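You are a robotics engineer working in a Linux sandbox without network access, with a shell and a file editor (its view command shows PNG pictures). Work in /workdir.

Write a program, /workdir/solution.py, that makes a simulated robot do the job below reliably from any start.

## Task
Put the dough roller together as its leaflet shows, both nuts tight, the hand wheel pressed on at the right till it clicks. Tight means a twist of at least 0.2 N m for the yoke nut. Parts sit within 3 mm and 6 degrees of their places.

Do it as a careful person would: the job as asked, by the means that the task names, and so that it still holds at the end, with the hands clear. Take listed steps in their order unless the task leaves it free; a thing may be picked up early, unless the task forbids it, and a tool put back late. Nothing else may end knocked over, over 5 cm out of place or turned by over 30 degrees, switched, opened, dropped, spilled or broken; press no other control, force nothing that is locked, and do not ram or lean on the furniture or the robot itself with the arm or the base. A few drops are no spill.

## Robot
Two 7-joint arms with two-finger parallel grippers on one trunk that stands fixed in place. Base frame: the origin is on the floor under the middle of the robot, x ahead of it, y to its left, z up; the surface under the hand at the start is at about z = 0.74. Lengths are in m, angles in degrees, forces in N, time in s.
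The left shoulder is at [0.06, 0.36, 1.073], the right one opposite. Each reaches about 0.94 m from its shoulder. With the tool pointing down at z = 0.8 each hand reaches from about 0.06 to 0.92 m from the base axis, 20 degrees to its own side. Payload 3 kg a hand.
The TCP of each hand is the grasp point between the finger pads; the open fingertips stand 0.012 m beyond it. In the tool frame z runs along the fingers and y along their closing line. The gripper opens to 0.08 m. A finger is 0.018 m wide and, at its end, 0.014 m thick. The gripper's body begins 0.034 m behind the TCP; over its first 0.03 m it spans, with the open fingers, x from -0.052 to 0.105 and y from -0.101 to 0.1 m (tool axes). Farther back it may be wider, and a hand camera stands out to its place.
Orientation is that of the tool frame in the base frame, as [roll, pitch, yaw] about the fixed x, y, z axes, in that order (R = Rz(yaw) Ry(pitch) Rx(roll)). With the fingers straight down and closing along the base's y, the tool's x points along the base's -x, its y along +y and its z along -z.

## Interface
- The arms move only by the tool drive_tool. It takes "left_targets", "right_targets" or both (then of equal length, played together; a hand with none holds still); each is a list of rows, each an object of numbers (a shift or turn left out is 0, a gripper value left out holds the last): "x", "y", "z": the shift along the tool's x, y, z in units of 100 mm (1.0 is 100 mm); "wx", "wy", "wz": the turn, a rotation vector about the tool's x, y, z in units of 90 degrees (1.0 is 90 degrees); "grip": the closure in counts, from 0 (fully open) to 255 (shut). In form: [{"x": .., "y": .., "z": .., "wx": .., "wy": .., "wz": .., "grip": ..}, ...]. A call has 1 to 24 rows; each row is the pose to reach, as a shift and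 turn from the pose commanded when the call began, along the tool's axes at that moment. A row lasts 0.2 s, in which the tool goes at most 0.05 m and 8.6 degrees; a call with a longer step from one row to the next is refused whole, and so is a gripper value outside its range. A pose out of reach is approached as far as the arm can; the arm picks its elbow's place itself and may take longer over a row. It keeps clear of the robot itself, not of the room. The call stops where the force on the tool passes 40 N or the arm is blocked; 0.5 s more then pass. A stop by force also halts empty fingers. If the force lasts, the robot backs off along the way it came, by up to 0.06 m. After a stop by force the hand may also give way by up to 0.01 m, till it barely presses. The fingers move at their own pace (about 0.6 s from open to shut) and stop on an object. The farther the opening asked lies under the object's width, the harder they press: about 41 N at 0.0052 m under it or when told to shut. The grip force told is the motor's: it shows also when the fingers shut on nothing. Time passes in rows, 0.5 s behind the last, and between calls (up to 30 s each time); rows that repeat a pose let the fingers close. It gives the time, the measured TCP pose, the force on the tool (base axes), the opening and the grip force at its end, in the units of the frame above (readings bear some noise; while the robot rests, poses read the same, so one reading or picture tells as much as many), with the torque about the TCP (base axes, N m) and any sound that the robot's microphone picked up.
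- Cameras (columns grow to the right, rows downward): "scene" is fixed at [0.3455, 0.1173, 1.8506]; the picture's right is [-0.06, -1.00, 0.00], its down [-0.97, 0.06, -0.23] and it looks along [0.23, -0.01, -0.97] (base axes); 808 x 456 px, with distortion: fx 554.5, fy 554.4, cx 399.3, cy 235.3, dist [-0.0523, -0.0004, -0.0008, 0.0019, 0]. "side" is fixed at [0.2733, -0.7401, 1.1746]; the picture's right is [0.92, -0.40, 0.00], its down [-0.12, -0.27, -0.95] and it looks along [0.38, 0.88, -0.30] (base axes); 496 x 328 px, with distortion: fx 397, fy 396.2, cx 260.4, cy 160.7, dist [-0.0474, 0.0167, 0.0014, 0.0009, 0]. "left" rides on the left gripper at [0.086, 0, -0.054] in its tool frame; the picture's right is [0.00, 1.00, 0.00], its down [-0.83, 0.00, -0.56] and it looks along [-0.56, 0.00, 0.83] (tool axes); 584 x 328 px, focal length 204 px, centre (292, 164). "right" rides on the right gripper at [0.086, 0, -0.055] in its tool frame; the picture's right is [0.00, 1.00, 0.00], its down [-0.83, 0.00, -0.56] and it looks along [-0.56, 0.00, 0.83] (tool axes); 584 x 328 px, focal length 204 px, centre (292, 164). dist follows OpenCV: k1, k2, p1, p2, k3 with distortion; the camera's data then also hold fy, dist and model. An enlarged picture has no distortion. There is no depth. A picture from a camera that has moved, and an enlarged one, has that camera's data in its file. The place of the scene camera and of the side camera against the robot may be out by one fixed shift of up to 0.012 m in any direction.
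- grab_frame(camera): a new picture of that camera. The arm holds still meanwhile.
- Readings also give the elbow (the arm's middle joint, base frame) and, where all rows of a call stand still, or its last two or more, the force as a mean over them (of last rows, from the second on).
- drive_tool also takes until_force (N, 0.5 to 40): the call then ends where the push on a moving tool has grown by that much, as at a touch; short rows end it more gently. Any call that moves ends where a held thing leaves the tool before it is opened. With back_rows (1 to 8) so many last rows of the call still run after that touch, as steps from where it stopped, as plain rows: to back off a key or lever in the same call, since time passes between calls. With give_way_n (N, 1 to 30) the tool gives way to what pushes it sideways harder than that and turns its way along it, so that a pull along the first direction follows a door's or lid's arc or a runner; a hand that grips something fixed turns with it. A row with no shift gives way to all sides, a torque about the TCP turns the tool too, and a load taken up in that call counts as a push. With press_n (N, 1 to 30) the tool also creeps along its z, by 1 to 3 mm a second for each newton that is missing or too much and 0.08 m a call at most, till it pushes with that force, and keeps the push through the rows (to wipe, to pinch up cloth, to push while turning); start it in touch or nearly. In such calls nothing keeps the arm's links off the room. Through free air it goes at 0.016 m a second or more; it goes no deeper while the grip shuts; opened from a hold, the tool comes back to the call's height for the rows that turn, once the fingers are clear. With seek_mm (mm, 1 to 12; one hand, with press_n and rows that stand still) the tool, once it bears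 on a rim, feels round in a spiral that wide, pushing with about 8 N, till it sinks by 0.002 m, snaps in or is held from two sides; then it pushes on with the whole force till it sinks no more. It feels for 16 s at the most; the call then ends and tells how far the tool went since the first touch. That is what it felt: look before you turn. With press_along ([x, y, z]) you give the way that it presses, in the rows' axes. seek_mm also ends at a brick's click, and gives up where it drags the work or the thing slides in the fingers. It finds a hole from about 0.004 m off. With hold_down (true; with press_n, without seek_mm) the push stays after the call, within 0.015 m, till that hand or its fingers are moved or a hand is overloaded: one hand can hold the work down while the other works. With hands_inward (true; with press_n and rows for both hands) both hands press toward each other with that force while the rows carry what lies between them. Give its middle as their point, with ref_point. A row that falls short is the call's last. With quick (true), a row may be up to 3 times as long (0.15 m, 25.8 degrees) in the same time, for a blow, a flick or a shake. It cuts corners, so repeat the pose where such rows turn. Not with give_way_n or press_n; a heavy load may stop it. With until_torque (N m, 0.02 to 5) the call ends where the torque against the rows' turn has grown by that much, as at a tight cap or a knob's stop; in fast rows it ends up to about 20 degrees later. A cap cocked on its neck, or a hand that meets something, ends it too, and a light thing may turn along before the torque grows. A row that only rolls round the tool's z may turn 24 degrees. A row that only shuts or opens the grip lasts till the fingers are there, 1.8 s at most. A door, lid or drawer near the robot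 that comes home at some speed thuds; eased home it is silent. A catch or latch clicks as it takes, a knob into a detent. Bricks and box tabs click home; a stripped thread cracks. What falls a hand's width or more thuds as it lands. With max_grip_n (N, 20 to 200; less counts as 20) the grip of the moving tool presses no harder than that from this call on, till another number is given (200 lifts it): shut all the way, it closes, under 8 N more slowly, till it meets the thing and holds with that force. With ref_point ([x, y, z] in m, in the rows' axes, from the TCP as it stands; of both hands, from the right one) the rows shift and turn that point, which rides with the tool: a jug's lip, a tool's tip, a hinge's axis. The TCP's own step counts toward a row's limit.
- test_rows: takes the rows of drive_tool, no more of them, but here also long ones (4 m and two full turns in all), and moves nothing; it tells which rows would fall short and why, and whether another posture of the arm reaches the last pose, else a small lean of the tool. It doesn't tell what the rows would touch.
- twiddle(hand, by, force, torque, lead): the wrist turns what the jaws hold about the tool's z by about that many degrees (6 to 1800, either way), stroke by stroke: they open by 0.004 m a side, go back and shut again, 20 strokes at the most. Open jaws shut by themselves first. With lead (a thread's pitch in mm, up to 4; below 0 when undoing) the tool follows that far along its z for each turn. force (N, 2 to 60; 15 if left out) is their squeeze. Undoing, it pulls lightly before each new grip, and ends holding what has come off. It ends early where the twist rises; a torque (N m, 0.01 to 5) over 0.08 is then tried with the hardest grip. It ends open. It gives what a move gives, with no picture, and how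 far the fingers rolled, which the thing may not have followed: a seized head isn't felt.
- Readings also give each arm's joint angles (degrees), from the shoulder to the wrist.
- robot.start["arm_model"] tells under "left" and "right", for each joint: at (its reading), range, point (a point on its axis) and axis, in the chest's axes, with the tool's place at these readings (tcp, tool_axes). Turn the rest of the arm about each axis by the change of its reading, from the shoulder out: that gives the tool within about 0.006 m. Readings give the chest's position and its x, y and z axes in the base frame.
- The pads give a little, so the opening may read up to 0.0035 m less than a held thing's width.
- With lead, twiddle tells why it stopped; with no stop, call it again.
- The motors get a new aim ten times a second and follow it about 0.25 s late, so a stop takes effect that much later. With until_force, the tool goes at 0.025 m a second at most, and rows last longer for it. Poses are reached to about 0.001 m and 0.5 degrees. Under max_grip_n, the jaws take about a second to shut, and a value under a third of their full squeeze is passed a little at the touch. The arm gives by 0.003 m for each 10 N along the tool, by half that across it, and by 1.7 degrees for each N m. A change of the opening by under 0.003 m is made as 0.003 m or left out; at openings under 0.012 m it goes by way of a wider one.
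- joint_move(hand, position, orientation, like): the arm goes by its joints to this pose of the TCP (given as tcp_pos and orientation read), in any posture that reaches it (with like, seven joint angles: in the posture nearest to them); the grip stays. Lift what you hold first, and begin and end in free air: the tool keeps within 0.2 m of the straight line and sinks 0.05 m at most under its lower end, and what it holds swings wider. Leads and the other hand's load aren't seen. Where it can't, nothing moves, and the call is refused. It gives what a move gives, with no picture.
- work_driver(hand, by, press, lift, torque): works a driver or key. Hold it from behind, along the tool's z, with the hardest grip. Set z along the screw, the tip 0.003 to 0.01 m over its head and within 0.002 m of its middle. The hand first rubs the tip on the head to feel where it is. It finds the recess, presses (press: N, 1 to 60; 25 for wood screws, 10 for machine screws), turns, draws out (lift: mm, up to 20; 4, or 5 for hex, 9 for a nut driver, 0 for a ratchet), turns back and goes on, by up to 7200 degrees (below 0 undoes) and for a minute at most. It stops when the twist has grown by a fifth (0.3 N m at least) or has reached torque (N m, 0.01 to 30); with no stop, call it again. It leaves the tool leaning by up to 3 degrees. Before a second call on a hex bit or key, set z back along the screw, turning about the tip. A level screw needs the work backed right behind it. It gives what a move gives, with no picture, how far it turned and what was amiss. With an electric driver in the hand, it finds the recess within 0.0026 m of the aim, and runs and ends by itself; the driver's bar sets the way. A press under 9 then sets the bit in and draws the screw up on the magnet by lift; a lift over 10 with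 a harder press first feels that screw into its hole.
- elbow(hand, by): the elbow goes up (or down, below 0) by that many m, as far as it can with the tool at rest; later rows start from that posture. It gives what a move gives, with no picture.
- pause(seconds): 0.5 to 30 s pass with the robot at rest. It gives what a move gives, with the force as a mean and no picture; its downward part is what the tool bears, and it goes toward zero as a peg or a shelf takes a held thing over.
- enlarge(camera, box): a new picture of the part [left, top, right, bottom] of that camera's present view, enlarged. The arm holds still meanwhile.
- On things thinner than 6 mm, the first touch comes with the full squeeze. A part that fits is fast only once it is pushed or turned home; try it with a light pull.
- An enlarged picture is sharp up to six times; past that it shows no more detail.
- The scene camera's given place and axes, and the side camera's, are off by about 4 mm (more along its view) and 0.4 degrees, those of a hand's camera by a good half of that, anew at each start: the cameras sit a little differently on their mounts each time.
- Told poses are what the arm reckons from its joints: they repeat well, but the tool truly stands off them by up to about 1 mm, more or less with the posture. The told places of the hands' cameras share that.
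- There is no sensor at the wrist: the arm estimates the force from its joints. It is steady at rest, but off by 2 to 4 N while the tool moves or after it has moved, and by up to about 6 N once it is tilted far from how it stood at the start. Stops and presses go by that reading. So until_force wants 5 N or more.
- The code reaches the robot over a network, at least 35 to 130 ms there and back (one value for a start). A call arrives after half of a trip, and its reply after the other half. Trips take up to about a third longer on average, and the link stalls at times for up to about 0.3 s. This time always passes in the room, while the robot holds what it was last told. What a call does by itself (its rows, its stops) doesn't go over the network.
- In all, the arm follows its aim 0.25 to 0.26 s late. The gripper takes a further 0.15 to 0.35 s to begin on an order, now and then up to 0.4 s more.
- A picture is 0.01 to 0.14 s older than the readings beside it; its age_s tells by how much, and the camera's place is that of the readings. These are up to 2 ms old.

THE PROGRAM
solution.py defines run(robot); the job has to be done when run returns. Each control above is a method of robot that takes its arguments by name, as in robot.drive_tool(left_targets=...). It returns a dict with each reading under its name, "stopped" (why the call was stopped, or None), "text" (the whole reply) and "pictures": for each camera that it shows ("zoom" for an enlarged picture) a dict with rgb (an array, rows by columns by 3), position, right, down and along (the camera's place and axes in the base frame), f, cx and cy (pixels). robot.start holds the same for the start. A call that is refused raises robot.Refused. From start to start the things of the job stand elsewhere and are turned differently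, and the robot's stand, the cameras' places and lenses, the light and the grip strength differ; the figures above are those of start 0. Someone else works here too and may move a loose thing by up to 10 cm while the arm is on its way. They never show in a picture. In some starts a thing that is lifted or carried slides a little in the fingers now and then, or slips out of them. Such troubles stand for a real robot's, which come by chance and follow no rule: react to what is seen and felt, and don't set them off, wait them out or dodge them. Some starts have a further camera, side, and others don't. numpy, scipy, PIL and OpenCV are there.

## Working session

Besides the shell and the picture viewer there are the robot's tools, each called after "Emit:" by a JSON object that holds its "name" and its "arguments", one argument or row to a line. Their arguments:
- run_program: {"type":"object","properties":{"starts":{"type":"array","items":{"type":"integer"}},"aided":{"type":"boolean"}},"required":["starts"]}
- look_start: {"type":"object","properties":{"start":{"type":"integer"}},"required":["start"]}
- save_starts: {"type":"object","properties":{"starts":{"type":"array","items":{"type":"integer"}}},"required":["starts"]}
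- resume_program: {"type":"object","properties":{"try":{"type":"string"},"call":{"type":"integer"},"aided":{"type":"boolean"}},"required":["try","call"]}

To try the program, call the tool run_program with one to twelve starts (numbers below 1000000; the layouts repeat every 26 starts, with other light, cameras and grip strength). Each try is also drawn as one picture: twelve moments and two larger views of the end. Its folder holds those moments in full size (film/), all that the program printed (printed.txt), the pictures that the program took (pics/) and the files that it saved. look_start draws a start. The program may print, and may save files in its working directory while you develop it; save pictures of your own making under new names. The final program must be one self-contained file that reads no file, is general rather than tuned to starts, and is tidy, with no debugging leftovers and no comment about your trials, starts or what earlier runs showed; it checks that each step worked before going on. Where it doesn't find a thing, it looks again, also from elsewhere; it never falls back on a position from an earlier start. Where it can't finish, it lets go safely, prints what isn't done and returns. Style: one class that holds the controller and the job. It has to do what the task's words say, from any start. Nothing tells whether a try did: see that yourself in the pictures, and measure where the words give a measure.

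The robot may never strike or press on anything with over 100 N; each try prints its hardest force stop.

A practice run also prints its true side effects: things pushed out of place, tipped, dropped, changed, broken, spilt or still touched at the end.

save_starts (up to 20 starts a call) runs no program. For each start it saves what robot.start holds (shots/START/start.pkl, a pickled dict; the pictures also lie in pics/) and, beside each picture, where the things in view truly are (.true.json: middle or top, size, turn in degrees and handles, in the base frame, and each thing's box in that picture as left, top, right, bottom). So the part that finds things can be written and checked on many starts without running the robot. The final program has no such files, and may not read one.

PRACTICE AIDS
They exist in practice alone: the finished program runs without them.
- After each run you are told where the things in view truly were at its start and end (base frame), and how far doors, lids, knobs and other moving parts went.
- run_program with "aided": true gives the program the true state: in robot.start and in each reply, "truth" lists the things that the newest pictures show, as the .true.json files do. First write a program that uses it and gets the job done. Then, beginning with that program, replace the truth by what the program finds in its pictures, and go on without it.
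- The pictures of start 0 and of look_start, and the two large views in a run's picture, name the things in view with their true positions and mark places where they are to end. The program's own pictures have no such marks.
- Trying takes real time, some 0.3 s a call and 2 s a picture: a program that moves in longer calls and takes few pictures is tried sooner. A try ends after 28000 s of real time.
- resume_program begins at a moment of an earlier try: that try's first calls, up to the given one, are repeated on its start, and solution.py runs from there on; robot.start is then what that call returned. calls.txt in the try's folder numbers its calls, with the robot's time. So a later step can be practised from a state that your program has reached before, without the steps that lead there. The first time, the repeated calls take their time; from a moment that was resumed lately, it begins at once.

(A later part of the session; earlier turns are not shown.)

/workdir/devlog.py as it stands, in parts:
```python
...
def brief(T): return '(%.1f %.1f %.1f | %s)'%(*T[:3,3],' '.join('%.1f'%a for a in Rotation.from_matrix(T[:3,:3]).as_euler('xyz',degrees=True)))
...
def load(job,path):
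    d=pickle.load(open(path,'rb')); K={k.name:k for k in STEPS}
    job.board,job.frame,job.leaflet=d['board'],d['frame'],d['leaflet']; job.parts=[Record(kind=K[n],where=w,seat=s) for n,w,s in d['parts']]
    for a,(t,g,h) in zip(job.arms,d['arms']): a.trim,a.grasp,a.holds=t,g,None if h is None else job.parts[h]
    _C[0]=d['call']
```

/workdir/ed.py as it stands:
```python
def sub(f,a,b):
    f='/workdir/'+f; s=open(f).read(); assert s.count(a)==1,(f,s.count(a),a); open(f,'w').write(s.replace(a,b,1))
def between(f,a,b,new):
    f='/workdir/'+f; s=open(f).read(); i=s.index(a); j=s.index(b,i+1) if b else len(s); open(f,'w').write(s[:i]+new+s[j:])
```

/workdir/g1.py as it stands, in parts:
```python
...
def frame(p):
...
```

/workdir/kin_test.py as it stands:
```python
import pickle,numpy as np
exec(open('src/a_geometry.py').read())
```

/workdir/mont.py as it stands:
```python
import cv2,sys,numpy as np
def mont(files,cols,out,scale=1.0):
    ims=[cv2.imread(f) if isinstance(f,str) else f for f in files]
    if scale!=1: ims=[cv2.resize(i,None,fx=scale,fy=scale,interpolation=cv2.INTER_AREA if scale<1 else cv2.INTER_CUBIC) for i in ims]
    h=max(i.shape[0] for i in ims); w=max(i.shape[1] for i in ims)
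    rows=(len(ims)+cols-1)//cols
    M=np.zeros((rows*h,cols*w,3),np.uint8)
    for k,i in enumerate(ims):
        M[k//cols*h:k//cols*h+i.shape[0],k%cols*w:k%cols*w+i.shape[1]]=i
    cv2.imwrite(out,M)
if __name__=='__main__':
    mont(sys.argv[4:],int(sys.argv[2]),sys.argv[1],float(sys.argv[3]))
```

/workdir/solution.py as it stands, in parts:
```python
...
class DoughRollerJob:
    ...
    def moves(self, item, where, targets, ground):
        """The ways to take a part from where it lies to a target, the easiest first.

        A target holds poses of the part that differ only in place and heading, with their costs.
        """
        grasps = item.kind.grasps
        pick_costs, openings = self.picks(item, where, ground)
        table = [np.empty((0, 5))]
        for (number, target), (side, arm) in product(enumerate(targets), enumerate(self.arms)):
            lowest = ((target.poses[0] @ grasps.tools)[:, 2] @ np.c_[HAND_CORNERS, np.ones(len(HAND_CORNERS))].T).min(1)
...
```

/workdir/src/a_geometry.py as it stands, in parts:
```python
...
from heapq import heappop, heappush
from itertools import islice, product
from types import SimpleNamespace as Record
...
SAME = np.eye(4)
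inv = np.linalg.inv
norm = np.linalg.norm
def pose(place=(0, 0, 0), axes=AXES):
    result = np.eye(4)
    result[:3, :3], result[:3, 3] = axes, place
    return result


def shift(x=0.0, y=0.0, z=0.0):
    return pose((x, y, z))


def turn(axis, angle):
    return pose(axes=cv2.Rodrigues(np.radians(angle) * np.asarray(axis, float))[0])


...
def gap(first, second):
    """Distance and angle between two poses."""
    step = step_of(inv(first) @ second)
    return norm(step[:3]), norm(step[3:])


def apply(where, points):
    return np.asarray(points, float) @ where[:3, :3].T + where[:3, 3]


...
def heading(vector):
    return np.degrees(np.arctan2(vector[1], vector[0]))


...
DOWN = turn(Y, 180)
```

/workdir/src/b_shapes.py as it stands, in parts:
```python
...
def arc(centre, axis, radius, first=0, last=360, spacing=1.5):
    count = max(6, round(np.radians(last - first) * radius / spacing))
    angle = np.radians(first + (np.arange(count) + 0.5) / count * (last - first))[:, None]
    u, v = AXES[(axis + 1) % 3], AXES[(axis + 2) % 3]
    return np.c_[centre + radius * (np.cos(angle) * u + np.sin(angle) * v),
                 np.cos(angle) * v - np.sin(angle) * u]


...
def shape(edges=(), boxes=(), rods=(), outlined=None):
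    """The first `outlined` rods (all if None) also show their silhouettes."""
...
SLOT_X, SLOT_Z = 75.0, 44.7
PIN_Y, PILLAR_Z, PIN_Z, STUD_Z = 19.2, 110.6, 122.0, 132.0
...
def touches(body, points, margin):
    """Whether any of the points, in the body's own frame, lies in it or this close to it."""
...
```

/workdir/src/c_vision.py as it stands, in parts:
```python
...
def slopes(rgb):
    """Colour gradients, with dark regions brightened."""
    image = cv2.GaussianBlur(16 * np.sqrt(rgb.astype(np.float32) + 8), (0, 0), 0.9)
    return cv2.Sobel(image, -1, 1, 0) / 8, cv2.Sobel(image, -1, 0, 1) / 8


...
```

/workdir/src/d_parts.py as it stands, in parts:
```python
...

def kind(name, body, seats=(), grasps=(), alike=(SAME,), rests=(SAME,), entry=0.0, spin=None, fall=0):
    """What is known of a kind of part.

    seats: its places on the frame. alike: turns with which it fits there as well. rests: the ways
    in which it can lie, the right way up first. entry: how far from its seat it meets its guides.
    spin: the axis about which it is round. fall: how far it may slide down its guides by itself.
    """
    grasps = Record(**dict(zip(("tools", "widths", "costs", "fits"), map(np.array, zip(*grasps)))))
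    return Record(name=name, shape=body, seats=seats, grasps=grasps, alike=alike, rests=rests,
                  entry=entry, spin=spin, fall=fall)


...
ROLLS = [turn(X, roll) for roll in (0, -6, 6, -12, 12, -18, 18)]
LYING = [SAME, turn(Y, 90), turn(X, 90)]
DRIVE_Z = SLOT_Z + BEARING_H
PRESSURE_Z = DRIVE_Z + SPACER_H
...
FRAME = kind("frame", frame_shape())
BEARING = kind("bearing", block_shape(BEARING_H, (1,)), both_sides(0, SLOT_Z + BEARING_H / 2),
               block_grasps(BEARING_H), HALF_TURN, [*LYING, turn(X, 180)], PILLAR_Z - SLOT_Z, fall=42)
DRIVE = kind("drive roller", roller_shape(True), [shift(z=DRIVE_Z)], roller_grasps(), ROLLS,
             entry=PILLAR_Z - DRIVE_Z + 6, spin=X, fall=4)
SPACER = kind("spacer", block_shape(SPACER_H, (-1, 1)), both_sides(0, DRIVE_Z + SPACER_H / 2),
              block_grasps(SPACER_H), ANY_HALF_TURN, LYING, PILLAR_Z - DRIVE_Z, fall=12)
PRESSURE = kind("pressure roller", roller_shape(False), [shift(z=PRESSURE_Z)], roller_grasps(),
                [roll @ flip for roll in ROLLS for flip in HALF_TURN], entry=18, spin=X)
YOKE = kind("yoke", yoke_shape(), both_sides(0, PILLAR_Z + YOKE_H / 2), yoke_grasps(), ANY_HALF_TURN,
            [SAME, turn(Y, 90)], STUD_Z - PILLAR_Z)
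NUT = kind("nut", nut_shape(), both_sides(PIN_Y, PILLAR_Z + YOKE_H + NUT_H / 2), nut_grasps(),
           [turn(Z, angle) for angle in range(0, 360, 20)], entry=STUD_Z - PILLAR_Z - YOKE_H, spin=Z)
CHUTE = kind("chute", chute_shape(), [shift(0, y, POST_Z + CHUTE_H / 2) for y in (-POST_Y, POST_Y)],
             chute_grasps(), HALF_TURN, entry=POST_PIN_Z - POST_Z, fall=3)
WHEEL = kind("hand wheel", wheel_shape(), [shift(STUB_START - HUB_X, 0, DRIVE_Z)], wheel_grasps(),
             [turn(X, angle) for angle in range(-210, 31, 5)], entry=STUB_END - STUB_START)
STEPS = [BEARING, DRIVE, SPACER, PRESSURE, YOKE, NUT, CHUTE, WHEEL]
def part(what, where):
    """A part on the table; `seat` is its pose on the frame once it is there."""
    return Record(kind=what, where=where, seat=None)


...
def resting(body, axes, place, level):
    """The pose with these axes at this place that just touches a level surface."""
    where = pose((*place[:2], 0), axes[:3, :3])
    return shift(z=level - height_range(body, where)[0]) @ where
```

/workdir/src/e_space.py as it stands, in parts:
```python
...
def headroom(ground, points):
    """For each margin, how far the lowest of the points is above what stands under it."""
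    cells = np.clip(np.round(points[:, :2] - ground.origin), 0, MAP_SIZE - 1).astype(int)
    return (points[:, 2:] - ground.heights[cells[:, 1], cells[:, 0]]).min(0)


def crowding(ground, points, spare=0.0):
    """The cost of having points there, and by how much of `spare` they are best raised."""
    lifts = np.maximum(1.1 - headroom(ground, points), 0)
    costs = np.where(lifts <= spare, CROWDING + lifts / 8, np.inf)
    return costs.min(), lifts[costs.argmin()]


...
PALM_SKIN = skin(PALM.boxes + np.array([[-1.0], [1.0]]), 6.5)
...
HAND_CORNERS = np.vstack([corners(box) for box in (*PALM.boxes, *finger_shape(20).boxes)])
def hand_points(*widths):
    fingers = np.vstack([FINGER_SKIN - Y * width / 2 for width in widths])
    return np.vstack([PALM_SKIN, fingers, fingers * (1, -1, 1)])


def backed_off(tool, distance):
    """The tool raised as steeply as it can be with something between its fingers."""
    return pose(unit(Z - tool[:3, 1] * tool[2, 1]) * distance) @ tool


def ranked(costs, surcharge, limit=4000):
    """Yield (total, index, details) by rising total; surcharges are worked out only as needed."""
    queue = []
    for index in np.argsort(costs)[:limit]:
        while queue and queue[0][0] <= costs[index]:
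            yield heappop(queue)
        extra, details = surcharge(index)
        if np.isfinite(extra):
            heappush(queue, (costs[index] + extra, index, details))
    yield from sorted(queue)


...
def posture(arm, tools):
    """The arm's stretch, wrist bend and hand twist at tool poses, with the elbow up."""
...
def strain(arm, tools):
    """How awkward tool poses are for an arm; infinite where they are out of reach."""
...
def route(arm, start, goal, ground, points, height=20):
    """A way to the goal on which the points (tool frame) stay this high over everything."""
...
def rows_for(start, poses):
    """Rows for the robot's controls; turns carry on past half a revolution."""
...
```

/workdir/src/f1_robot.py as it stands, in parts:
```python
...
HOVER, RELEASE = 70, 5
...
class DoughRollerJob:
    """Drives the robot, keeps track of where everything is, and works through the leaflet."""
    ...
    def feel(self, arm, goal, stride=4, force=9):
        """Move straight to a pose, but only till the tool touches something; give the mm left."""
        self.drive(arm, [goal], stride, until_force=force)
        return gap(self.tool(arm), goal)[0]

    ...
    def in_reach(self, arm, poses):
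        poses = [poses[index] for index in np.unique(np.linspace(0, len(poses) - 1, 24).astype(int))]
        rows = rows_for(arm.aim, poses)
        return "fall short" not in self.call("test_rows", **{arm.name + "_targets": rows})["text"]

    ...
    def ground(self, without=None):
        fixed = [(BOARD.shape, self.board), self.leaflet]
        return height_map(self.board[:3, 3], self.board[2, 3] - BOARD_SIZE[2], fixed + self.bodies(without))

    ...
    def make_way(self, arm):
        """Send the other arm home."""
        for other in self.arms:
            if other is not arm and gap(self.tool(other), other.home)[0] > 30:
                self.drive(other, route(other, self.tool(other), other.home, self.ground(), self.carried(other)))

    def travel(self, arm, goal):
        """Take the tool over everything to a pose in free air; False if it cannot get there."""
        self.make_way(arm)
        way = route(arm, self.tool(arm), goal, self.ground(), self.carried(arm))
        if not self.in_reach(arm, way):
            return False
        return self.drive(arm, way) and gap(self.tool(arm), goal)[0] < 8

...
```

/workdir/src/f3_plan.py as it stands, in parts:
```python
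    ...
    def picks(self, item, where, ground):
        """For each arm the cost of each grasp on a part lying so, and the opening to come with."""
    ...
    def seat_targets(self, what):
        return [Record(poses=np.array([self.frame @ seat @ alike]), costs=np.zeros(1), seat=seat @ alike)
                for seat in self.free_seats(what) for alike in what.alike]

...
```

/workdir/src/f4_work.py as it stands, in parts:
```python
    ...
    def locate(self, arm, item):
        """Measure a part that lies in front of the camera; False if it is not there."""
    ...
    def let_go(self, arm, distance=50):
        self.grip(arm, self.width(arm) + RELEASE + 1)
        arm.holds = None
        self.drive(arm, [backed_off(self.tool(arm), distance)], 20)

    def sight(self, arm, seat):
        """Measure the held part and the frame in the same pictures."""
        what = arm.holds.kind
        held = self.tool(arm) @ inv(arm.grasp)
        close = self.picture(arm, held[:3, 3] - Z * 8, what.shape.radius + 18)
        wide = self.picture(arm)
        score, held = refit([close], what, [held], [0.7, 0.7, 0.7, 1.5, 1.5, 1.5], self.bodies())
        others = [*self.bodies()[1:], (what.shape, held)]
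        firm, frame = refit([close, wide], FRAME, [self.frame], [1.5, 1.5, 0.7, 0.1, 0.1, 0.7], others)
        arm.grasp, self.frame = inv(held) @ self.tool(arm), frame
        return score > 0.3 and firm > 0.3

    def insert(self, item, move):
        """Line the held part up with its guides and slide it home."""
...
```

```bash
cd /workdir && cat > off.py <<'E'
import glob,pickle,time,json,sys,os
for _f in sorted(glob.glob('/workdir/src/[a-e]*_*.py')): exec(compile(open(_f).read(),_f,'exec'))
exec(compile(''.join(open(f).read() for f in sorted(glob.glob('/workdir/src/f*.py'))),'job','exec'))
os.makedirs('/workdir/tmp',exist_ok=True); _cwd=os.getcwd(); os.chdir('/workdir/tmp')
exec(open('/workdir/devlog.py').read()); os.chdir(_cwd); QUIET[0]=1
sys.path.insert(0,'/workdir')
from mont import mont
KN={'roller frame':FRAME,'bronze bearing':BEARING,'drive roller':DRIVE,'blue spacer':SPACER,'pressure roller':PRESSURE,'roller yoke':YOKE,'yoke nut':NUT,'dough chute':CHUTE,'hand wheel':WHEEL}
K={k.name:k for k in [FRAME,*STEPS]}
def job_for(s,state=None):
    job=DoughRollerJob(Record(start=pickle.load(open(f'/workdir/shots/{s}/start.pkl','rb'))))
    job.in_reach=lambda *a:True
    if state: load(job,state)
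    return job
def fitrec(path):
    d=pickle.load(open(path,'rb')); pics=[]
    for p in d['pics']:
        rgb=cv2.imdecode(p['png'],1); pics.append(Record(rgb=rgb,view=p['view'],f=p['f'],centre=p['centre'],fingers=p['fingers'],slopes=slopes(rgb)))
    return Record(pics=pics,what=K[d['what']],guesses=d['guesses'],slack=d['slack'],others=[(K[n].shape,T) for n,T in d['others'] if n],where=d['where'],score=d['score'])
short=_short
E
cat > t1.py <<'E'
from off import *
job=job_for(2,'runs/010_start2/state123.pkl')
item=[p for p in job.parts if p.kind is SPACER and p.seat is None][0]; print(short(item),brief(job.frame),[short(p)+str(p.seat is not None) for p in job.parts if p.kind is SPACER])
g=job.ground(item)
c,o=job.picks(item,item.where,g); print(np.isfinite(c).sum(1))
T=job.seat_targets(SPACER); print(len(T))
for i in np.flatnonzero(np.isfinite(c[0]))[:14]:
    tool=T[0].poses[0]@SPACER.grasps.tools[i]
    print(brief(SPACER.grasps.tools[i]),c[:,i],[strain(a,tool) for a in job.arms],headroom(g,apply(tool,hand_points(24,29))))
E
python3 t1.py
```

```text
<spacer (396.0 13.0 770.0 | 0.0 0.0 -137.0)> (530.4 70.2 753.2 | 0.1 0.1 -3.4) ['<spacer (437.2 411.7 770.1 | -0.1 -0.1 -29.0)>True', '<spacer (396.0 13.0 770.0 | 0.0 0.0 -137.0)>False']
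[14 12]
4
(0.0 0.0 5.0 | 180.0 0.0 -0.0) [2.12 0.94] [array(0.), array(0.)] [-53.01 -53.01 -53.02 -53.02]
(0.0 0.0 9.0 | 180.0 0.0 -0.0) [2.22 1.04] [array(0.), array(0.)] [-49.01 -49.01 -49.02 -49.02]
(0.7 0.0 5.0 | 180.0 7.5 -0.0) [2.99 2.15] [array(0.03), array(0.03)] [-53.34 -53.74 -54.13 -54.14]
(1.2 0.0 8.9 | 180.0 7.5 -0.0) [3.08 2.25] [array(0.03), array(0.03)] [-49.38 -49.77 -49.78 -50.17]
(2.5 0.0 4.3 | 180.0 -30.0 180.0) [1.34  inf] [array(0.54), array(2.04)] [-56.57 -56.57 -56.58 -56.58]
(4.5 0.0 7.8 | 180.0 -30.0 180.0) [1.19  inf] [array(0.54), array(2.18)] [-51.61 -51.61 -53.11 -53.12]
(3.0 0.0 4.0 | 180.0 -37.5 180.0) [1.33  inf] [array(0.9), array(inf)] [-57.04 -57.05 -57.05 -57.05]
(5.5 0.0 7.1 | 180.0 -37.5 180.0) [1.48  inf] [array(0.95), array(inf)] [-52.04 -53.87 -53.88 -53.88]
(3.5 0.0 3.5 | 180.0 -45.0 180.0) [1.67 3.7 ] [array(2.61), array(inf)] [-57.33 -57.33 -57.33 -57.33]
(6.4 0.0 6.4 | 180.0 -45.0 180.0) [1.82 3.85] [array(2.83), array(inf)] [-54.49 -54.5  -54.5  -54.51]
(4.0 0.0 3.0 | 180.0 -52.5 180.0) [2.06 2.93] [array(inf), array(inf)] [-57.41 -57.41 -57.42 -57.42]
(7.1 0.0 5.5 | 180.0 -52.5 180.0) [2.21 3.07] [array(inf), array(inf)] [-54.98 -54.98 -54.98 -54.98]
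(4.3 0.0 2.5 | 180.0 -60.0 180.0) [2.5 2.5] [array(inf), array(inf)] [-57.3  -57.3  -57.31 -57.31]
(7.8 0.0 4.5 | 180.0 -60.0 180.0) [2.65 2.65] [array(inf), array(inf)] [-55.31 -55.31 -55.31 -55.31]
```

```bash
cd /workdir && cat > src/f3_plan.py <<'E'
    # -- planning

    def pick_costs(self, what, where, ground):
        """For each arm the cost of each grasp on a part lying so, and the openings to come with."""
        grasps = what.grasps
        tools = where @ grasps.tools
        strains = np.array([strain(arm, tools) for arm in self.arms])
        costs, openings = np.full(len(tools), np.inf), np.zeros(len(tools))
        for index in np.flatnonzero(np.isfinite(strains).any(0)):
            width = grasps.widths[index]
            for room, penalty in ((16, 0), (10, 0.5), (6, 1.5)):
                if costs[index] > penalty:
                    cost = penalty + crowding(ground, hand_way(tools[index], width, room))[0]
                    costs[index], openings[index] = min((costs[index], openings[index]), (cost, width + room))
        return strains + costs + grasps.costs, openings

    def placings(self, what, targets, costs, ground):
        """The ways to bring a part to a target, the easiest first; `costs` are by arm and grasp.

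        A target holds poses of the part that differ only in place and heading, with their costs.
        """
        grasps = what.grasps
        table = [np.empty((0, 5))]
        for number, target in enumerate(targets):
            tools = target.poses[0] @ grasps.tools
            lowest = (tools[:, 2, :3] @ HAND_CORNERS.T).min(1) + tools[:, 2, 3]
            suited = (lowest > self.board[2, 3] + 1) & (grasps.fits | (target.seat is None))
            for side, arm in enumerate(self.arms):
                usable = np.flatnonzero(np.isfinite(costs[side]) & suited)
                total = (target.costs[:, None] + costs[side, usable]
                         + strain(arm, target.poses[:, None] @ grasps.tools[usable]))
                spots, columns = np.nonzero(np.isfinite(total))
                table.append(np.c_[total[spots, columns], np.tile((number, side), (len(spots), 1)), spots, usable[columns]])
        table = np.vstack(table)

        def surcharge(row):
            number, side, spot, index = table[row, 1:].astype(int)
            target, grasp, width = targets[number], grasps.tools[index], grasps.widths[index]
            cost, lift = crowding(ground, hand_way(target.poses[spot] @ grasp, width, RELEASE),
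                                  0 if target.seat is None else what.fall)
            if np.isfinite(cost) and touches(what.shape, apply(grasp, hand_points(width + 4)), 1.0):
                cost = np.inf
            return cost, Record(arm=self.arms[side], index=index, grasp=grasp, width=width, lift=lift,
                                goal=target.poses[spot], target=target, seat=target.seat)

        for cost, _, move in ranked(table[:, 0], surcharge):
            move.cost = cost
            yield move

    def moves(self, what, where, targets, ground):
        """The ways to take a part from where it lies to a target, the easiest first."""
        costs, openings = self.pick_costs(what, where, ground)
        for move in self.placings(what, targets, costs, ground):
            move.opening = openings[move.index]
            yield move

    def seat_targets(self, what):
        taken = [item.seat[:3, 3] for item in self.parts if item.kind is what and item.seat is not None]
        return [Record(poses=np.array([self.frame @ seat @ alike]), costs=np.zeros(1), seat=seat @ alike)
                for seat in what.seats if all(norm(seat[:3, 3] - place) > 10 for place in taken)
                for alike in what.alike]

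    def board_targets(self, what, where, ground):
        """Free spots on the board where a part would lie better than it does."""
        level = self.board[2, 3]
        spots = apply(self.board, [(x, y, 0) for x in range(-340, 341, 40) for y in range(-135, 136, 30)])
        disc = np.vstack([arc((0, 0, 0), 2, share, spacing=0.1)[:, :3] for share in np.linspace(0.1, 1, 10)])
        spots = [spot for spot in spots if headroom(ground, spot + disc * what.shape.radius)[-1] > -2]
        room = [-np.mean(np.minimum(headroom(ground, spot + disc * 110)[-1] + 30, 0)) / 50 for spot in spots]
        places = np.array([pose(spot) @ turn(Z, yaw) for spot in spots for yaw in range(0, 360, 30)]).reshape(-1, 4, 4)
        finishes = list(islice(self.placings(what, self.seat_targets(what), np.tile(what.grasps.costs, (2, 1)), ground), 150))
        finishes = {(move.arm.name, move.index): move for move in reversed(finishes)}.values()
        targets = []
        for rest in what.rests if len(spots) else ():
            stage = misturn(what, rest)
            if stage > max(0, misturn(what, where) - 45):
                continue
            lying = places @ resting(what.shape, rest, (0, 0), 0)
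            onward = np.min([np.full(len(places), 15 + stage / 6 + norm(places[:, :3, 3] - self.frame[:3, 3], axis=1) / 200),
                             *(move.cost + strain(move.arm, lying @ move.grasp) for move in finishes)], axis=0)
            for tilt, cost in what.tilts:
                targets.append(Record(poses=places @ resting(what.shape, tilt @ rest, (0, 0), 0), seat=None, rest=rest,
                                      costs=onward + np.repeat(room, 12) + cost))
        return targets

    def workable(self, move, where):
        """Ask the robot whether the arm really gets to a part lying there and on to its goal."""
        arm = move.arm
        self.make_way(arm)
        pick, place = where @ move.grasp, shift(z=move.lift) @ move.goal @ move.grasp
        ground, points = self.ground(), hand_points(move.opening)
        there = route(arm, arm.aim, backed_off(pick, HOVER), ground, points)
        onward = route(arm, pick, shift(z=50) @ place, ground, points)
        return self.in_reach(arm, [*thinned(there, 10), pick, *thinned(onward, 12), place])

    def direct_moves(self, items):
        """Moves that bring one of the parts straight to a seat, the easiest first."""
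        options = []
        for item in items:
            moves = self.moves(item.kind, item.where, self.seat_targets(item.kind), self.ground(item))
            options += [(item, move) for move in islice(varied(moves), 6)]
        return sorted(options, key=lambda option: option[1].cost)

    def relay_moves(self, item):
        """Moves that lay a part down elsewhere or another way up, the most promising first."""
        what, ground = item.kind, self.ground(item)
        seats = self.seat_targets(what)
        options = []
        for move in islice(varied(self.moves(what, item.where, self.board_targets(what, item.where, ground), ground)), 8):
            move.lying = settled(what, move.goal, self.board[2, 3])
            onward = next(self.moves(what, move.lying, seats, ground), None)
            move.cost += onward.cost / 2 if onward else 20
            options.append((item, move))
        return sorted(options, key=lambda option: option[1].cost)

    def plan(self, items):
        """The next move for one of the parts: to its seat if that is easy, else by way of the board."""
        direct = self.direct_moves(items)
        easy = [option for option in direct if option[1].cost < 12]
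        relays = (option for item in items for option in self.relay_moves(item))
        for item, move in chain(easy, relays, direct[len(easy):]):
            if self.workable(move, item.where):
                return item, move
        return None, None

E
python3 - <<'E'
from ed import *
sub('src/a_geometry.py','import islice, product','import chain, islice, product')
sub('src/e_space.py','def ranked(','''def hand_way(tool, width, room):
    """Points that the hand sweeps as it comes to a pose, opened by `room`, and closes."""
    points = hand_points(width, width + room)
    return np.vstack([apply(backed_off(tool, distance), points) for distance in ((0, 25) if abs(tool[2, 1]) > 0.03 else (0,))])


def varied(moves):
    """Pass over moves that are much like an earlier one."""
    passed = []
    for move in islice(moves, 400):
        tool = move.goal @ move.grasp
        if not any(other.arm is move.arm and gap(other.grasp, move.grasp)[1] < 14
                   and np.less(gap(other.goal @ other.grasp, tool), (50, 25)).all() for other in passed):
            passed.append(move)
            yield move


def thinned(poses, count):
    return [poses[index] for index in np.unique(np.linspace(0, len(poses) - 1, count).round().astype(int))]


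def ranked(''')
sub('src/f1_robot.py','''        poses = [poses[index] for index in np.unique(np.linspace(0, len(poses) - 1, 24).astype(int))]
        rows = rows_for(arm.aim, poses)''','''        rows = rows_for(arm.aim, thinned(poses, 24))''')
sub('src/d_parts.py','''alike=(SAME,), rests=(SAME,), entry=0.0, spin=None, fall=0):''','''alike=(SAME,), rests=(SAME,), tilts=((SAME, 0),), entry=0.0, spin=None, fall=0):''')
sub('src/d_parts.py','''rests=rests,
''','''rests=rests, tilts=tilts,
''')
sub('src/d_parts.py','''LYING = [SAME, turn(Y, 90), turn(X, 90)]
''','''FACES = [SAME, turn(X, 180), turn(Y, 90), turn(Y, -90), turn(X, 90), turn(X, -90)]
TIPPING = [(SAME, 0), *((turn(axis, angle), abs(angle) / 6) for axis in (X, Y) for angle in (-15, -7.5, 7.5, 15))]
ROLLING = [(roll, 0) for roll in ROLLS]
''')
sub('src/d_parts.py','HALF_TURN, [*LYING, turn(X, 180)], PILLAR_Z - SLOT_Z','HALF_TURN, FACES, TIPPING, PILLAR_Z - SLOT_Z')
sub('src/d_parts.py','ANY_HALF_TURN, LYING, PILLAR_Z','ANY_HALF_TURN, FACES, TIPPING, PILLAR_Z')
sub('src/d_parts.py','[SAME, turn(Y, 90)], STUD_Z','FACES[:4], TIPPING, STUD_Z')
sub('src/d_parts.py','             entry=PILLAR_Z - DRIVE_Z + 6','             tilts=ROLLING, entry=PILLAR_Z - DRIVE_Z + 6')
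sub('src/d_parts.py','entry=18,','tilts=ROLLING, entry=18,')
s=open('/workdir/src/d_parts.py').read()
open('/workdir/src/d_parts.py','w').write(s+'''def misturn(what, where):
    """The angle by which a part lying so has to be tipped to be the right way up."""
    return np.degrees(np.arccos(np.clip(max((where @ alike)[2, 2] for alike in what.alike), -1, 1)))


def settled(what, where, level):
    """How a part that is let go in this pose comes to lie on a level surface."""
    rest = max(what.rests, key=lambda rest: rest[2, :3] @ where[2, :3])
    return resting(what.shape, turn(Z, heading((where @ inv(rest))[:2, 0])) @ rest, where[:2, 3], level)


''')
sub('src/f4_work.py','    def sight(','''    def set_down(self, item, move):
        """Lay the held part on the board."""
        arm = move.arm
        if not self.travel(arm, shift(z=20) @ move.goal @ arm.grasp):
            return False
        self.feel(arm, shift(z=-1) @ move.goal @ arm.grasp, 2, 7)
        self.let_go(arm, HOVER)
        item.where = move.lying
        return self.locate(arm, item)

    def sight(''')
E
cat > t2.py <<'E'
from off import *
def truth_job(s):
    job=job_for(s); seen={}
    for f in glob.glob(f'shots/{s}/pics/*.true.json'):
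        for t in json.load(open(f))['things']: seen[(t['name'],tuple(t['centre']))]=t
    leaf=None
    for t in seen.values():
        c=np.array(t['centre'])*1000; W=shift(*c)@turn(Z,t['yaw'])
        if 'leaflet' in t['name']: leaf=W@shift(0,-96.5,-133)
        if t['name'] not in KN: continue
        k=KN[t['name']]
        if k is FRAME: job.frame=shift(z=-66)@W; continue
        if k is DRIVE: W=W@turn(Z,-90)@shift(-9); job.board=W@shift(275,-120,-20)
        if k is PRESSURE: W=W@turn(Z,-90)
        if k is WHEEL: W=W@turn(Z,90)@shift(-10)
        if k in(BEARING,SPACER) and t['tilt']>5:
            h=(t['foot_top_z'][1]-t['foot_top_z'][0])*1000
            W=W@(turn(Z,90) if h>29 else SAME)@turn(X if h>29 else Y,t['tilt'])
        job.parts.append(part(k,W))
    if leaf is None: leaf=job.board@shift(-60 if s==0 else 0,195,-12)
    job.leaflet=(shape(boxes=[[(-212,24*k,0),(212,200,33+33*k)] for k in range(8)]),leaf)
    job.make_way=lambda a:None
    return job
if __name__=='__main__':
  for s in map(int,sys.argv[1:]):
    job=truth_job(s); t=time.time(); out=[]
    for what in STEPS:
        for _ in what.seats:
            for k in range(4):
                items=[p for p in job.parts if p.kind is what and p.seat is None]
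                item,move=job.plan(items)
                if move is None:
                    out.append('FAIL '+' '.join(map(short,items)))
                    if items: items[0].seat=job.seat_targets(what)[0].seat
                    break
                if move.seat is None: out.append('relay(%s %s %.0f m%.0f)'%(what.name[:5],move.arm.name[0],move.cost,misturn(what,item.where))); item.where=move.lying
                else: out.append('%s:%s%.0f'%(what.name[:3],move.arm.name[0],move.cost)); item.seat=move.seat; break
    print(s,'%.0fs'%(time.time()-t),' '.join(out),flush=True)
E
(python3 t2.py 0 1 2 3 4 5 6 > tmp/o1.txt 2>&1 &  python3 t2.py 7 8 9 10 11 12 > tmp/o2.txt 2>&1; wait); cat tmp/o1.txt tmp/o2.txt
```

```text
<string>:29: UserWarning: Gimbal lock detected. Setting third angle to zero since it is not possible to uniquely determine all angles.
/workdir/t2.py:33: UserWarning: Gimbal lock detected. Setting third angle to zero since it is not possible to uniquely determine all angles.
  out.append('FAIL '+' '.join(map(short,items)))
0 82s bea:l4 FAIL <bearing (844.0 387.0 752.0 | 153.0 90.0 0.0)> dri:l1 spa:r0 spa:r0 pre:l0 yok:l0 yok:r1 nut:r0 nut:r0 chu:l0 chu:l1 relay(hand  r 36 m0) relay(hand  l 36 m0) relay(hand  r 36 m0) relay(hand  r 36 m0)
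1 81s bea:l4 bea:r4 FAIL <drive roller (926.4 127.4 772.0 | 0.0 0.0 -135.0)> spa:l0 spa:l3 pre:l3 yok:r0 yok:l1 nut:l0 nut:l0 chu:l0 chu:l1 relay(hand  l 36 m0) relay(hand  l 36 m0) relay(hand  l 36 m0) relay(hand  r 36 m0)
2 80s bea:l4 bea:l4 dri:l0 spa:l0 spa:l7 pre:l0 yok:l0 yok:l1 nut:l0 nut:l0 chu:r0 chu:l0 relay(hand  r 36 m0) relay(hand  r 36 m0) relay(hand  r 36 m0) relay(hand  r 36 m0)
3 87s bea:l4 FAIL <bearing (745.0 -128.0 763.0 | 0.0 0.0 3.0)> FAIL <drive roller (891.4 -49.6 772.0 | 0.0 0.0 -135.0)> spa:r0 relay(space l 1 m0) spa:l0 pre:r3 yok:l0 yok:r1 nut:l0 nut:r2 chu:r1 chu:l1 relay(hand  r 36 m0) relay(hand  r 36 m0) relay(hand  r 36 m0) relay(hand  r 36 m0)
4 58s bea:l4 bea:l8 FAIL <drive roller (926.4 127.4 772.0 | 0.0 0.0 -135.0)> spa:l1 relay(space l 6 m90) spa:r0 pre:l3 yok:r0 relay(yoke r 1 m0) yok:r0 nut:l0 nut:r1 chu:l0 chu:l0 relay(hand  l 36 m0) relay(hand  r 36 m0) relay(hand  l 36 m0) relay(hand  l 36 m0)
5 75s bea:l5 bea:l8 dri:l1 spa:l1 spa:r3 pre:l0 yok:l1 yok:l1 nut:l1 relay(nut l 1 m0) nut:l0 chu:l1 chu:l2 relay(hand  r 36 m0) relay(hand  r 36 m0) relay(hand  r 36 m0) relay(hand  r 36 m0)
6 91s bea:l8 FAIL <bearing (633.0 685.0 752.0 | -10.0 90.0 0.0)> dri:l0 spa:l0 spa:l5 pre:l0 yok:r1 yok:l2 nut:l1 nut:l5 chu:r1 chu:l1 relay(hand  r 36 m0) relay(hand  r 36 m0) relay(hand  r 36 m0) relay(hand  r 36 m0)
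7 85s bea:r4 FAIL <bearing (859.0 288.0 759.0 | 27.0 0.0 1.0)> FAIL <drive roller (891.4 91.4 772.0 | 0.0 0.0 -135.0)> spa:l0 spa:r2 pre:l1 yok:l0 relay(yoke r 1 m0) yok:l0 nut:l0 nut:l0 chu:l0 chu:l1 relay(hand  r 36 m0) relay(hand  r 36 m0) relay(hand  r 36 m0) relay(hand  l 36 m0)
8 78s bea:l4 bea:l4 dri:l0 spa:l1 spa:l4 pre:l0 yok:l3 relay(yoke r 1 m0) yok:l0 nut:l1 nut:l2 chu:l1 chu:l1 relay(hand  r 36 m0) relay(hand  r 36 m0) relay(hand  r 36 m0) relay(hand  r 36 m0)
<string>:29: UserWarning: Gimbal lock detected. Setting third angle to zero since it is not possible to uniquely determine all angles.
/workdir/t2.py:33: UserWarning: Gimbal lock detected. Setting third angle to zero since it is not possible to uniquely determine all angles.
  out.append('FAIL '+' '.join(map(short,items)))
9 82s bea:l4 FAIL <bearing (851.0 384.0 752.0 | 43.0 90.0 0.0)> FAIL <drive roller (926.4 127.4 772.0 | 0.0 0.0 -135.0)> spa:l0 relay(space l 2 m0) spa:l0 pre:l3 yok:r0 yok:l0 nut:l0 relay(nut l 0 m0) nut:l0 chu:l0 chu:l1 relay(hand  l 36 m0) relay(hand  r 36 m0) relay(hand  r 36 m0) relay(hand  r 36 m0)
10 80s bea:l5 bea:l12 FAIL <drive roller (926.4 127.4 772.0 | 0.0 0.0 -135.0)> spa:l0 spa:l1 pre:l3 yok:r0 relay(yoke l 1 m0) yok:l0 nut:l0 nut:l0 chu:l0 chu:r1 relay(hand  l 36 m0) relay(hand  r 36 m0) relay(hand  r 36 m0) relay(hand  r 36 m0)
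11 71s bea:l6 relay(beari l 10 m90) bea:l4 dri:l0 spa:r0 spa:l0 pre:l0 yok:r0 yok:l0 nut:l0 nut:r0 chu:r0 chu:l1 relay(hand  r 36 m0) relay(hand  l 36 m0) relay(hand  r 36 m0) relay(hand  l 36 m0)
12 76s bea:l5 FAIL <bearing (675.0 677.0 759.0 | 27.0 0.0 143.0)> dri:l0 spa:l0 relay(space l 11 m90) spa:l0 pre:l0 yok:l1 yok:l1 nut:l1 nut:l1 chu:l1 chu:l2 relay(hand  r 36 m0) relay(hand  r 36 m0) relay(hand  r 36 m0) relay(hand  r 36 m0)
```

```bash
cd /workdir && cat > t3.py <<'E'
from t2 import *
job=truth_job(2)
for what in STEPS[:-1]:
    for p,seat in zip([p for p in job.parts if p.kind is what],what.seats): p.seat=seat
item=[p for p in job.parts if p.kind is WHEEL][0]; g=job.ground(item)
c,o=job.pick_costs(WHEEL,item.where,g); print(np.isfinite(c).sum(1))
for side in(-1,1):
  for th in (60,70,80,90,100):
    for lean in (20,30,40):
        rim=WHEEL.seats[0]@turn(X,-side*th)@shift(z=37)
        tool=job.frame@pose(rim[:3,3],turn(X,-side*lean)[:3,:3])@shift(z=3)@turn(Z,90*side*-1)@DOWN
        P=hand_points(15,20); n=len(PALM_SKIN)
        print(side,th,lean,'cam z %.0f'%(apply(tool,(86,0,-54))[2]-752),headroom(g,apply(tool,P[:n])),headroom(g,apply(tool,P[n:])))
E
python3 t3.py
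```

```text
[ 72 190]
-1 60 20 cam z 109 [2.74 2.74 2.74 0.59] [-45.86 -46.88 -46.88 -48.94]
-1 60 30 cam z 92 [5.64 5.64 5.64 2.5 ] [-46.69 -46.69 -48.19 -49.69]
-1 60 40 cam z 74 [7.7 7.7 7.7 7.7] [-48.15 -48.15 -50.08 -50.08]
-1 70 20 cam z 104 [-0.95 -0.95 -3.1  -3.1 ] [-50.68 -51.7  -51.7  -53.75]
-1 70 30 cam z 86 [ 8.7  8.7 -0.2 -0.2] [-51.04 -51.04 -52.54 -54.04]
-1 70 40 cam z 68 [1.86 1.86 1.86 1.86] [-52.07 -52.07 -54.   -55.92]
-1 80 20 cam z 97 [-7.18 -7.18 -9.33 -9.33] [-56.91 -56.91 -57.93 -58.96]
-1 80 30 cam z 79 [ 2.47  2.47  2.47 -6.43] [-55.77 -57.27 -57.27 -60.27]
-1 80 40 cam z 62 [-4.37 -4.37 -4.37 -4.37] [-56.37 -56.37 -58.3  -60.23]
-1 90 20 cam z 91 [-13.61 -13.61 -13.61 -15.76] [-63.33 -63.33 -64.36 -65.38]
-1 90 30 cam z 73 [ -3.96  -3.96  -3.96 -12.86] [-62.19 -62.19 -63.69 -65.19]
-1 90 40 cam z 55 [ -6.76 -10.8  -10.8  -10.8 ] [-62.79 -62.79 -64.72 -66.65]
-1 100 20 cam z 84 [-20.03 -20.03 -22.18 -22.18] [-69.76 -69.76 -70.78 -71.81]
-1 100 30 cam z 67 [-10.38 -10.38 -10.38 -19.28] [-68.62 -70.12 -70.12 -73.12]
-1 100 40 cam z 49 [-17.22 -17.22 -17.22 -17.22] [-69.22 -69.22 -71.15 -73.08]
1 60 20 cam z 109 [-11.26 -11.26 -13.41 -13.41] [-61.91 -61.91 -62.94 -62.94]
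1 60 30 cam z 92 [ -8.36  -8.36 -11.5  -11.5 ] [-62.19 -63.69 -63.69 -63.69]
1 60 40 cam z 74 [ 7.7   7.7   7.7  -8.92] [-64.08 -64.08 -64.08 -64.08]
1 70 20 cam z 104 [-17.1  -17.1  -17.1  -19.25] [-66.73 -66.73 -67.75 -68.78]
1 70 30 cam z 86 [-14.2  -14.2  -14.2  -17.35] [-66.54 -68.04 -68.04 -69.54]
1 70 40 cam z 68 [1.86 1.86 1.86 1.86] [-68.   -68.   -69.92 -69.92]
1 80 20 cam z 97 [-23.33 -23.33 -23.33 -25.48] [-71.93 -71.93 -72.96 -73.98]
1 80 30 cam z 79 [  0.19  -3.06 -20.43 -20.43] [-72.77 -72.77 -74.27 -75.77]
1 80 40 cam z 62 [-4.37 -4.37 -4.37 -4.37] [-72.3  -74.23 -76.15 -76.15]
1 90 20 cam z 91 [-27.61 -29.76 -29.76 -29.76] [-78.36 -78.36 -79.38 -80.41]
1 90 30 cam z 73 [ -6.23  -9.48 -26.86 -26.86] [-77.69 -79.19 -79.19 -82.19]
1 90 40 cam z 55 [ -6.76 -10.8  -10.8  -10.8 ] [-78.72 -78.72 -80.65 -82.58]
1 100 20 cam z 84 [-36.18 -36.18 -36.18 -38.33] [-84.78 -84.78 -85.81 -86.83]
1 100 30 cam z 67 [-12.66 -15.91 -33.28 -33.28] [-85.62 -85.62 -87.12 -88.62]
1 100 40 cam z 49 [-17.22 -17.22 -17.22 -17.22] [-85.15 -87.08 -89.   -89.  ]
```

```bash
cd /workdir && cat > t3.py <<'E'
from t2 import *
for s in (1,3,7):
    job=truth_job(s)
    item=[p for p in job.parts if p.kind is DRIVE][0]; g=job.ground(item)
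    print(s,short(item),job.arms[0].upper+job.arms[0].fore,job.arms[0].drop,job.arms[0].crank)
    for x in (0,24,33,45):
        res=[]
        for lean in range(-50,51,5):
            for roll in range(-27,28,3):
                for back in (2,5,8):
                  for flip in (0,180):
                    G=shift(x)@turn(X,roll)@turn(Y,lean)@shift(z=back)@turn(Z,flip)@DOWN; tool=item.where@G
                    for arm in job.arms:
                        st,bend,tw=posture(arm,tool)
                        if st<735 and arm.twists[0]+8<tw<arm.twists[1]-8 and np.isfinite(crowding(g,hand_way(tool,36,6))[0]) and not touches(DRIVE.shape,apply(G,hand_points(40)),1): res.append((round(float(st)),lean,roll,back,flip,arm.name[0],round(float(bend))))
        res.sort(); print('  x',x,res[:2],[r for r in res if abs(r[1])<=25][:2])
E
python3 t3.py
```

```text
1 <drive roller (926.4 127.4 772.0 | 0.0 0.0 -135.0)> 719.3892498622629 206.91722000000001 87.96206038668944
  x 0 [] []
  x 24 [] []
  x 33 [] []
  x 45 [] []
3 <drive roller (891.4 -49.6 772.0 | 0.0 0.0 -135.0)> 719.448791330809 207.00063999999998 87.98235641076221
  x 0 [(731, 25, 6, 8, 180, 'r', 54), (734, 25, 3, 8, 180, 'r', 55)] [(731, 25, 6, 8, 180, 'r', 54), (734, 25, 3, 8, 180, 'r', 55)]
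  x 24 [(702, 30, 6, 8, 180, 'r', 37), (710, 25, 6, 8, 180, 'r', 45)] [(710, 25, 6, 8, 180, 'r', 45), (713, 25, 3, 8, 180, 'r', 48)]
  x 33 [] []
  x 45 [(733, 10, 0, 8, 180, 'r', 73)] [(733, 10, 0, 8, 180, 'r', 73)]
7 <drive roller (891.4 91.4 772.0 | 0.0 0.0 -135.0)> 719.2697360205118 207.05511999999996 88.01628986605604
  x 0 [(735, 10, 15, 8, 0, 'l', 63), (735, 10, 15, 8, 180, 'l', 63)] [(735, 10, 15, 8, 0, 'l', 63), (735, 10, 15, 8, 180, 'l', 63)]
  x 24 [(724, 10, 15, 8, 0, 'l', 62), (724, 10, 15, 8, 180, 'l', 62)] [(724, 10, 15, 8, 0, 'l', 62), (724, 10, 15, 8, 180, 'l', 62)]
  x 33 [] []
  x 45 [] []
```

```bash
cd /workdir; ls; wc -l src/*.py; cat build.sh
```

```text
build.sh
cal_left0.pkl
cams.py
dev.py
devlog.py
ed.py
ex1.py
ex2.py
ex3.py
ex4.py
exlib.py
g1.py
g1b.py
g2.py
geo.py
kin_test.py
mont.py
off.py
pics
pm.py
runs
shots
show.py
solution.py
src
start0
t1.py
t2.py
t3.py
t_kin.py
t_v1.py
t_v2.py
tmp
v
x1.py
x2.py
   76 src/a_geometry.py
  203 src/b_shapes.py
  182 src/c_vision.py
  125 src/d_parts.py
  206 src/e_space.py
  139 src/f1_robot.py
  125 src/f3_plan.py
   87 src/f4_work.py
 1143 total
#!/bin/sh
# build.sh -> final ; build.sh x.py -> dev build with logging and x.py
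cd /workdir
if [ -z "$1" ]; then cat src/*.py > solution.py; else cat src/*.py devlog.py "$@" > solution.py; fi
python3 -c "import ast;ast.parse(open('solution.py').read())"
```

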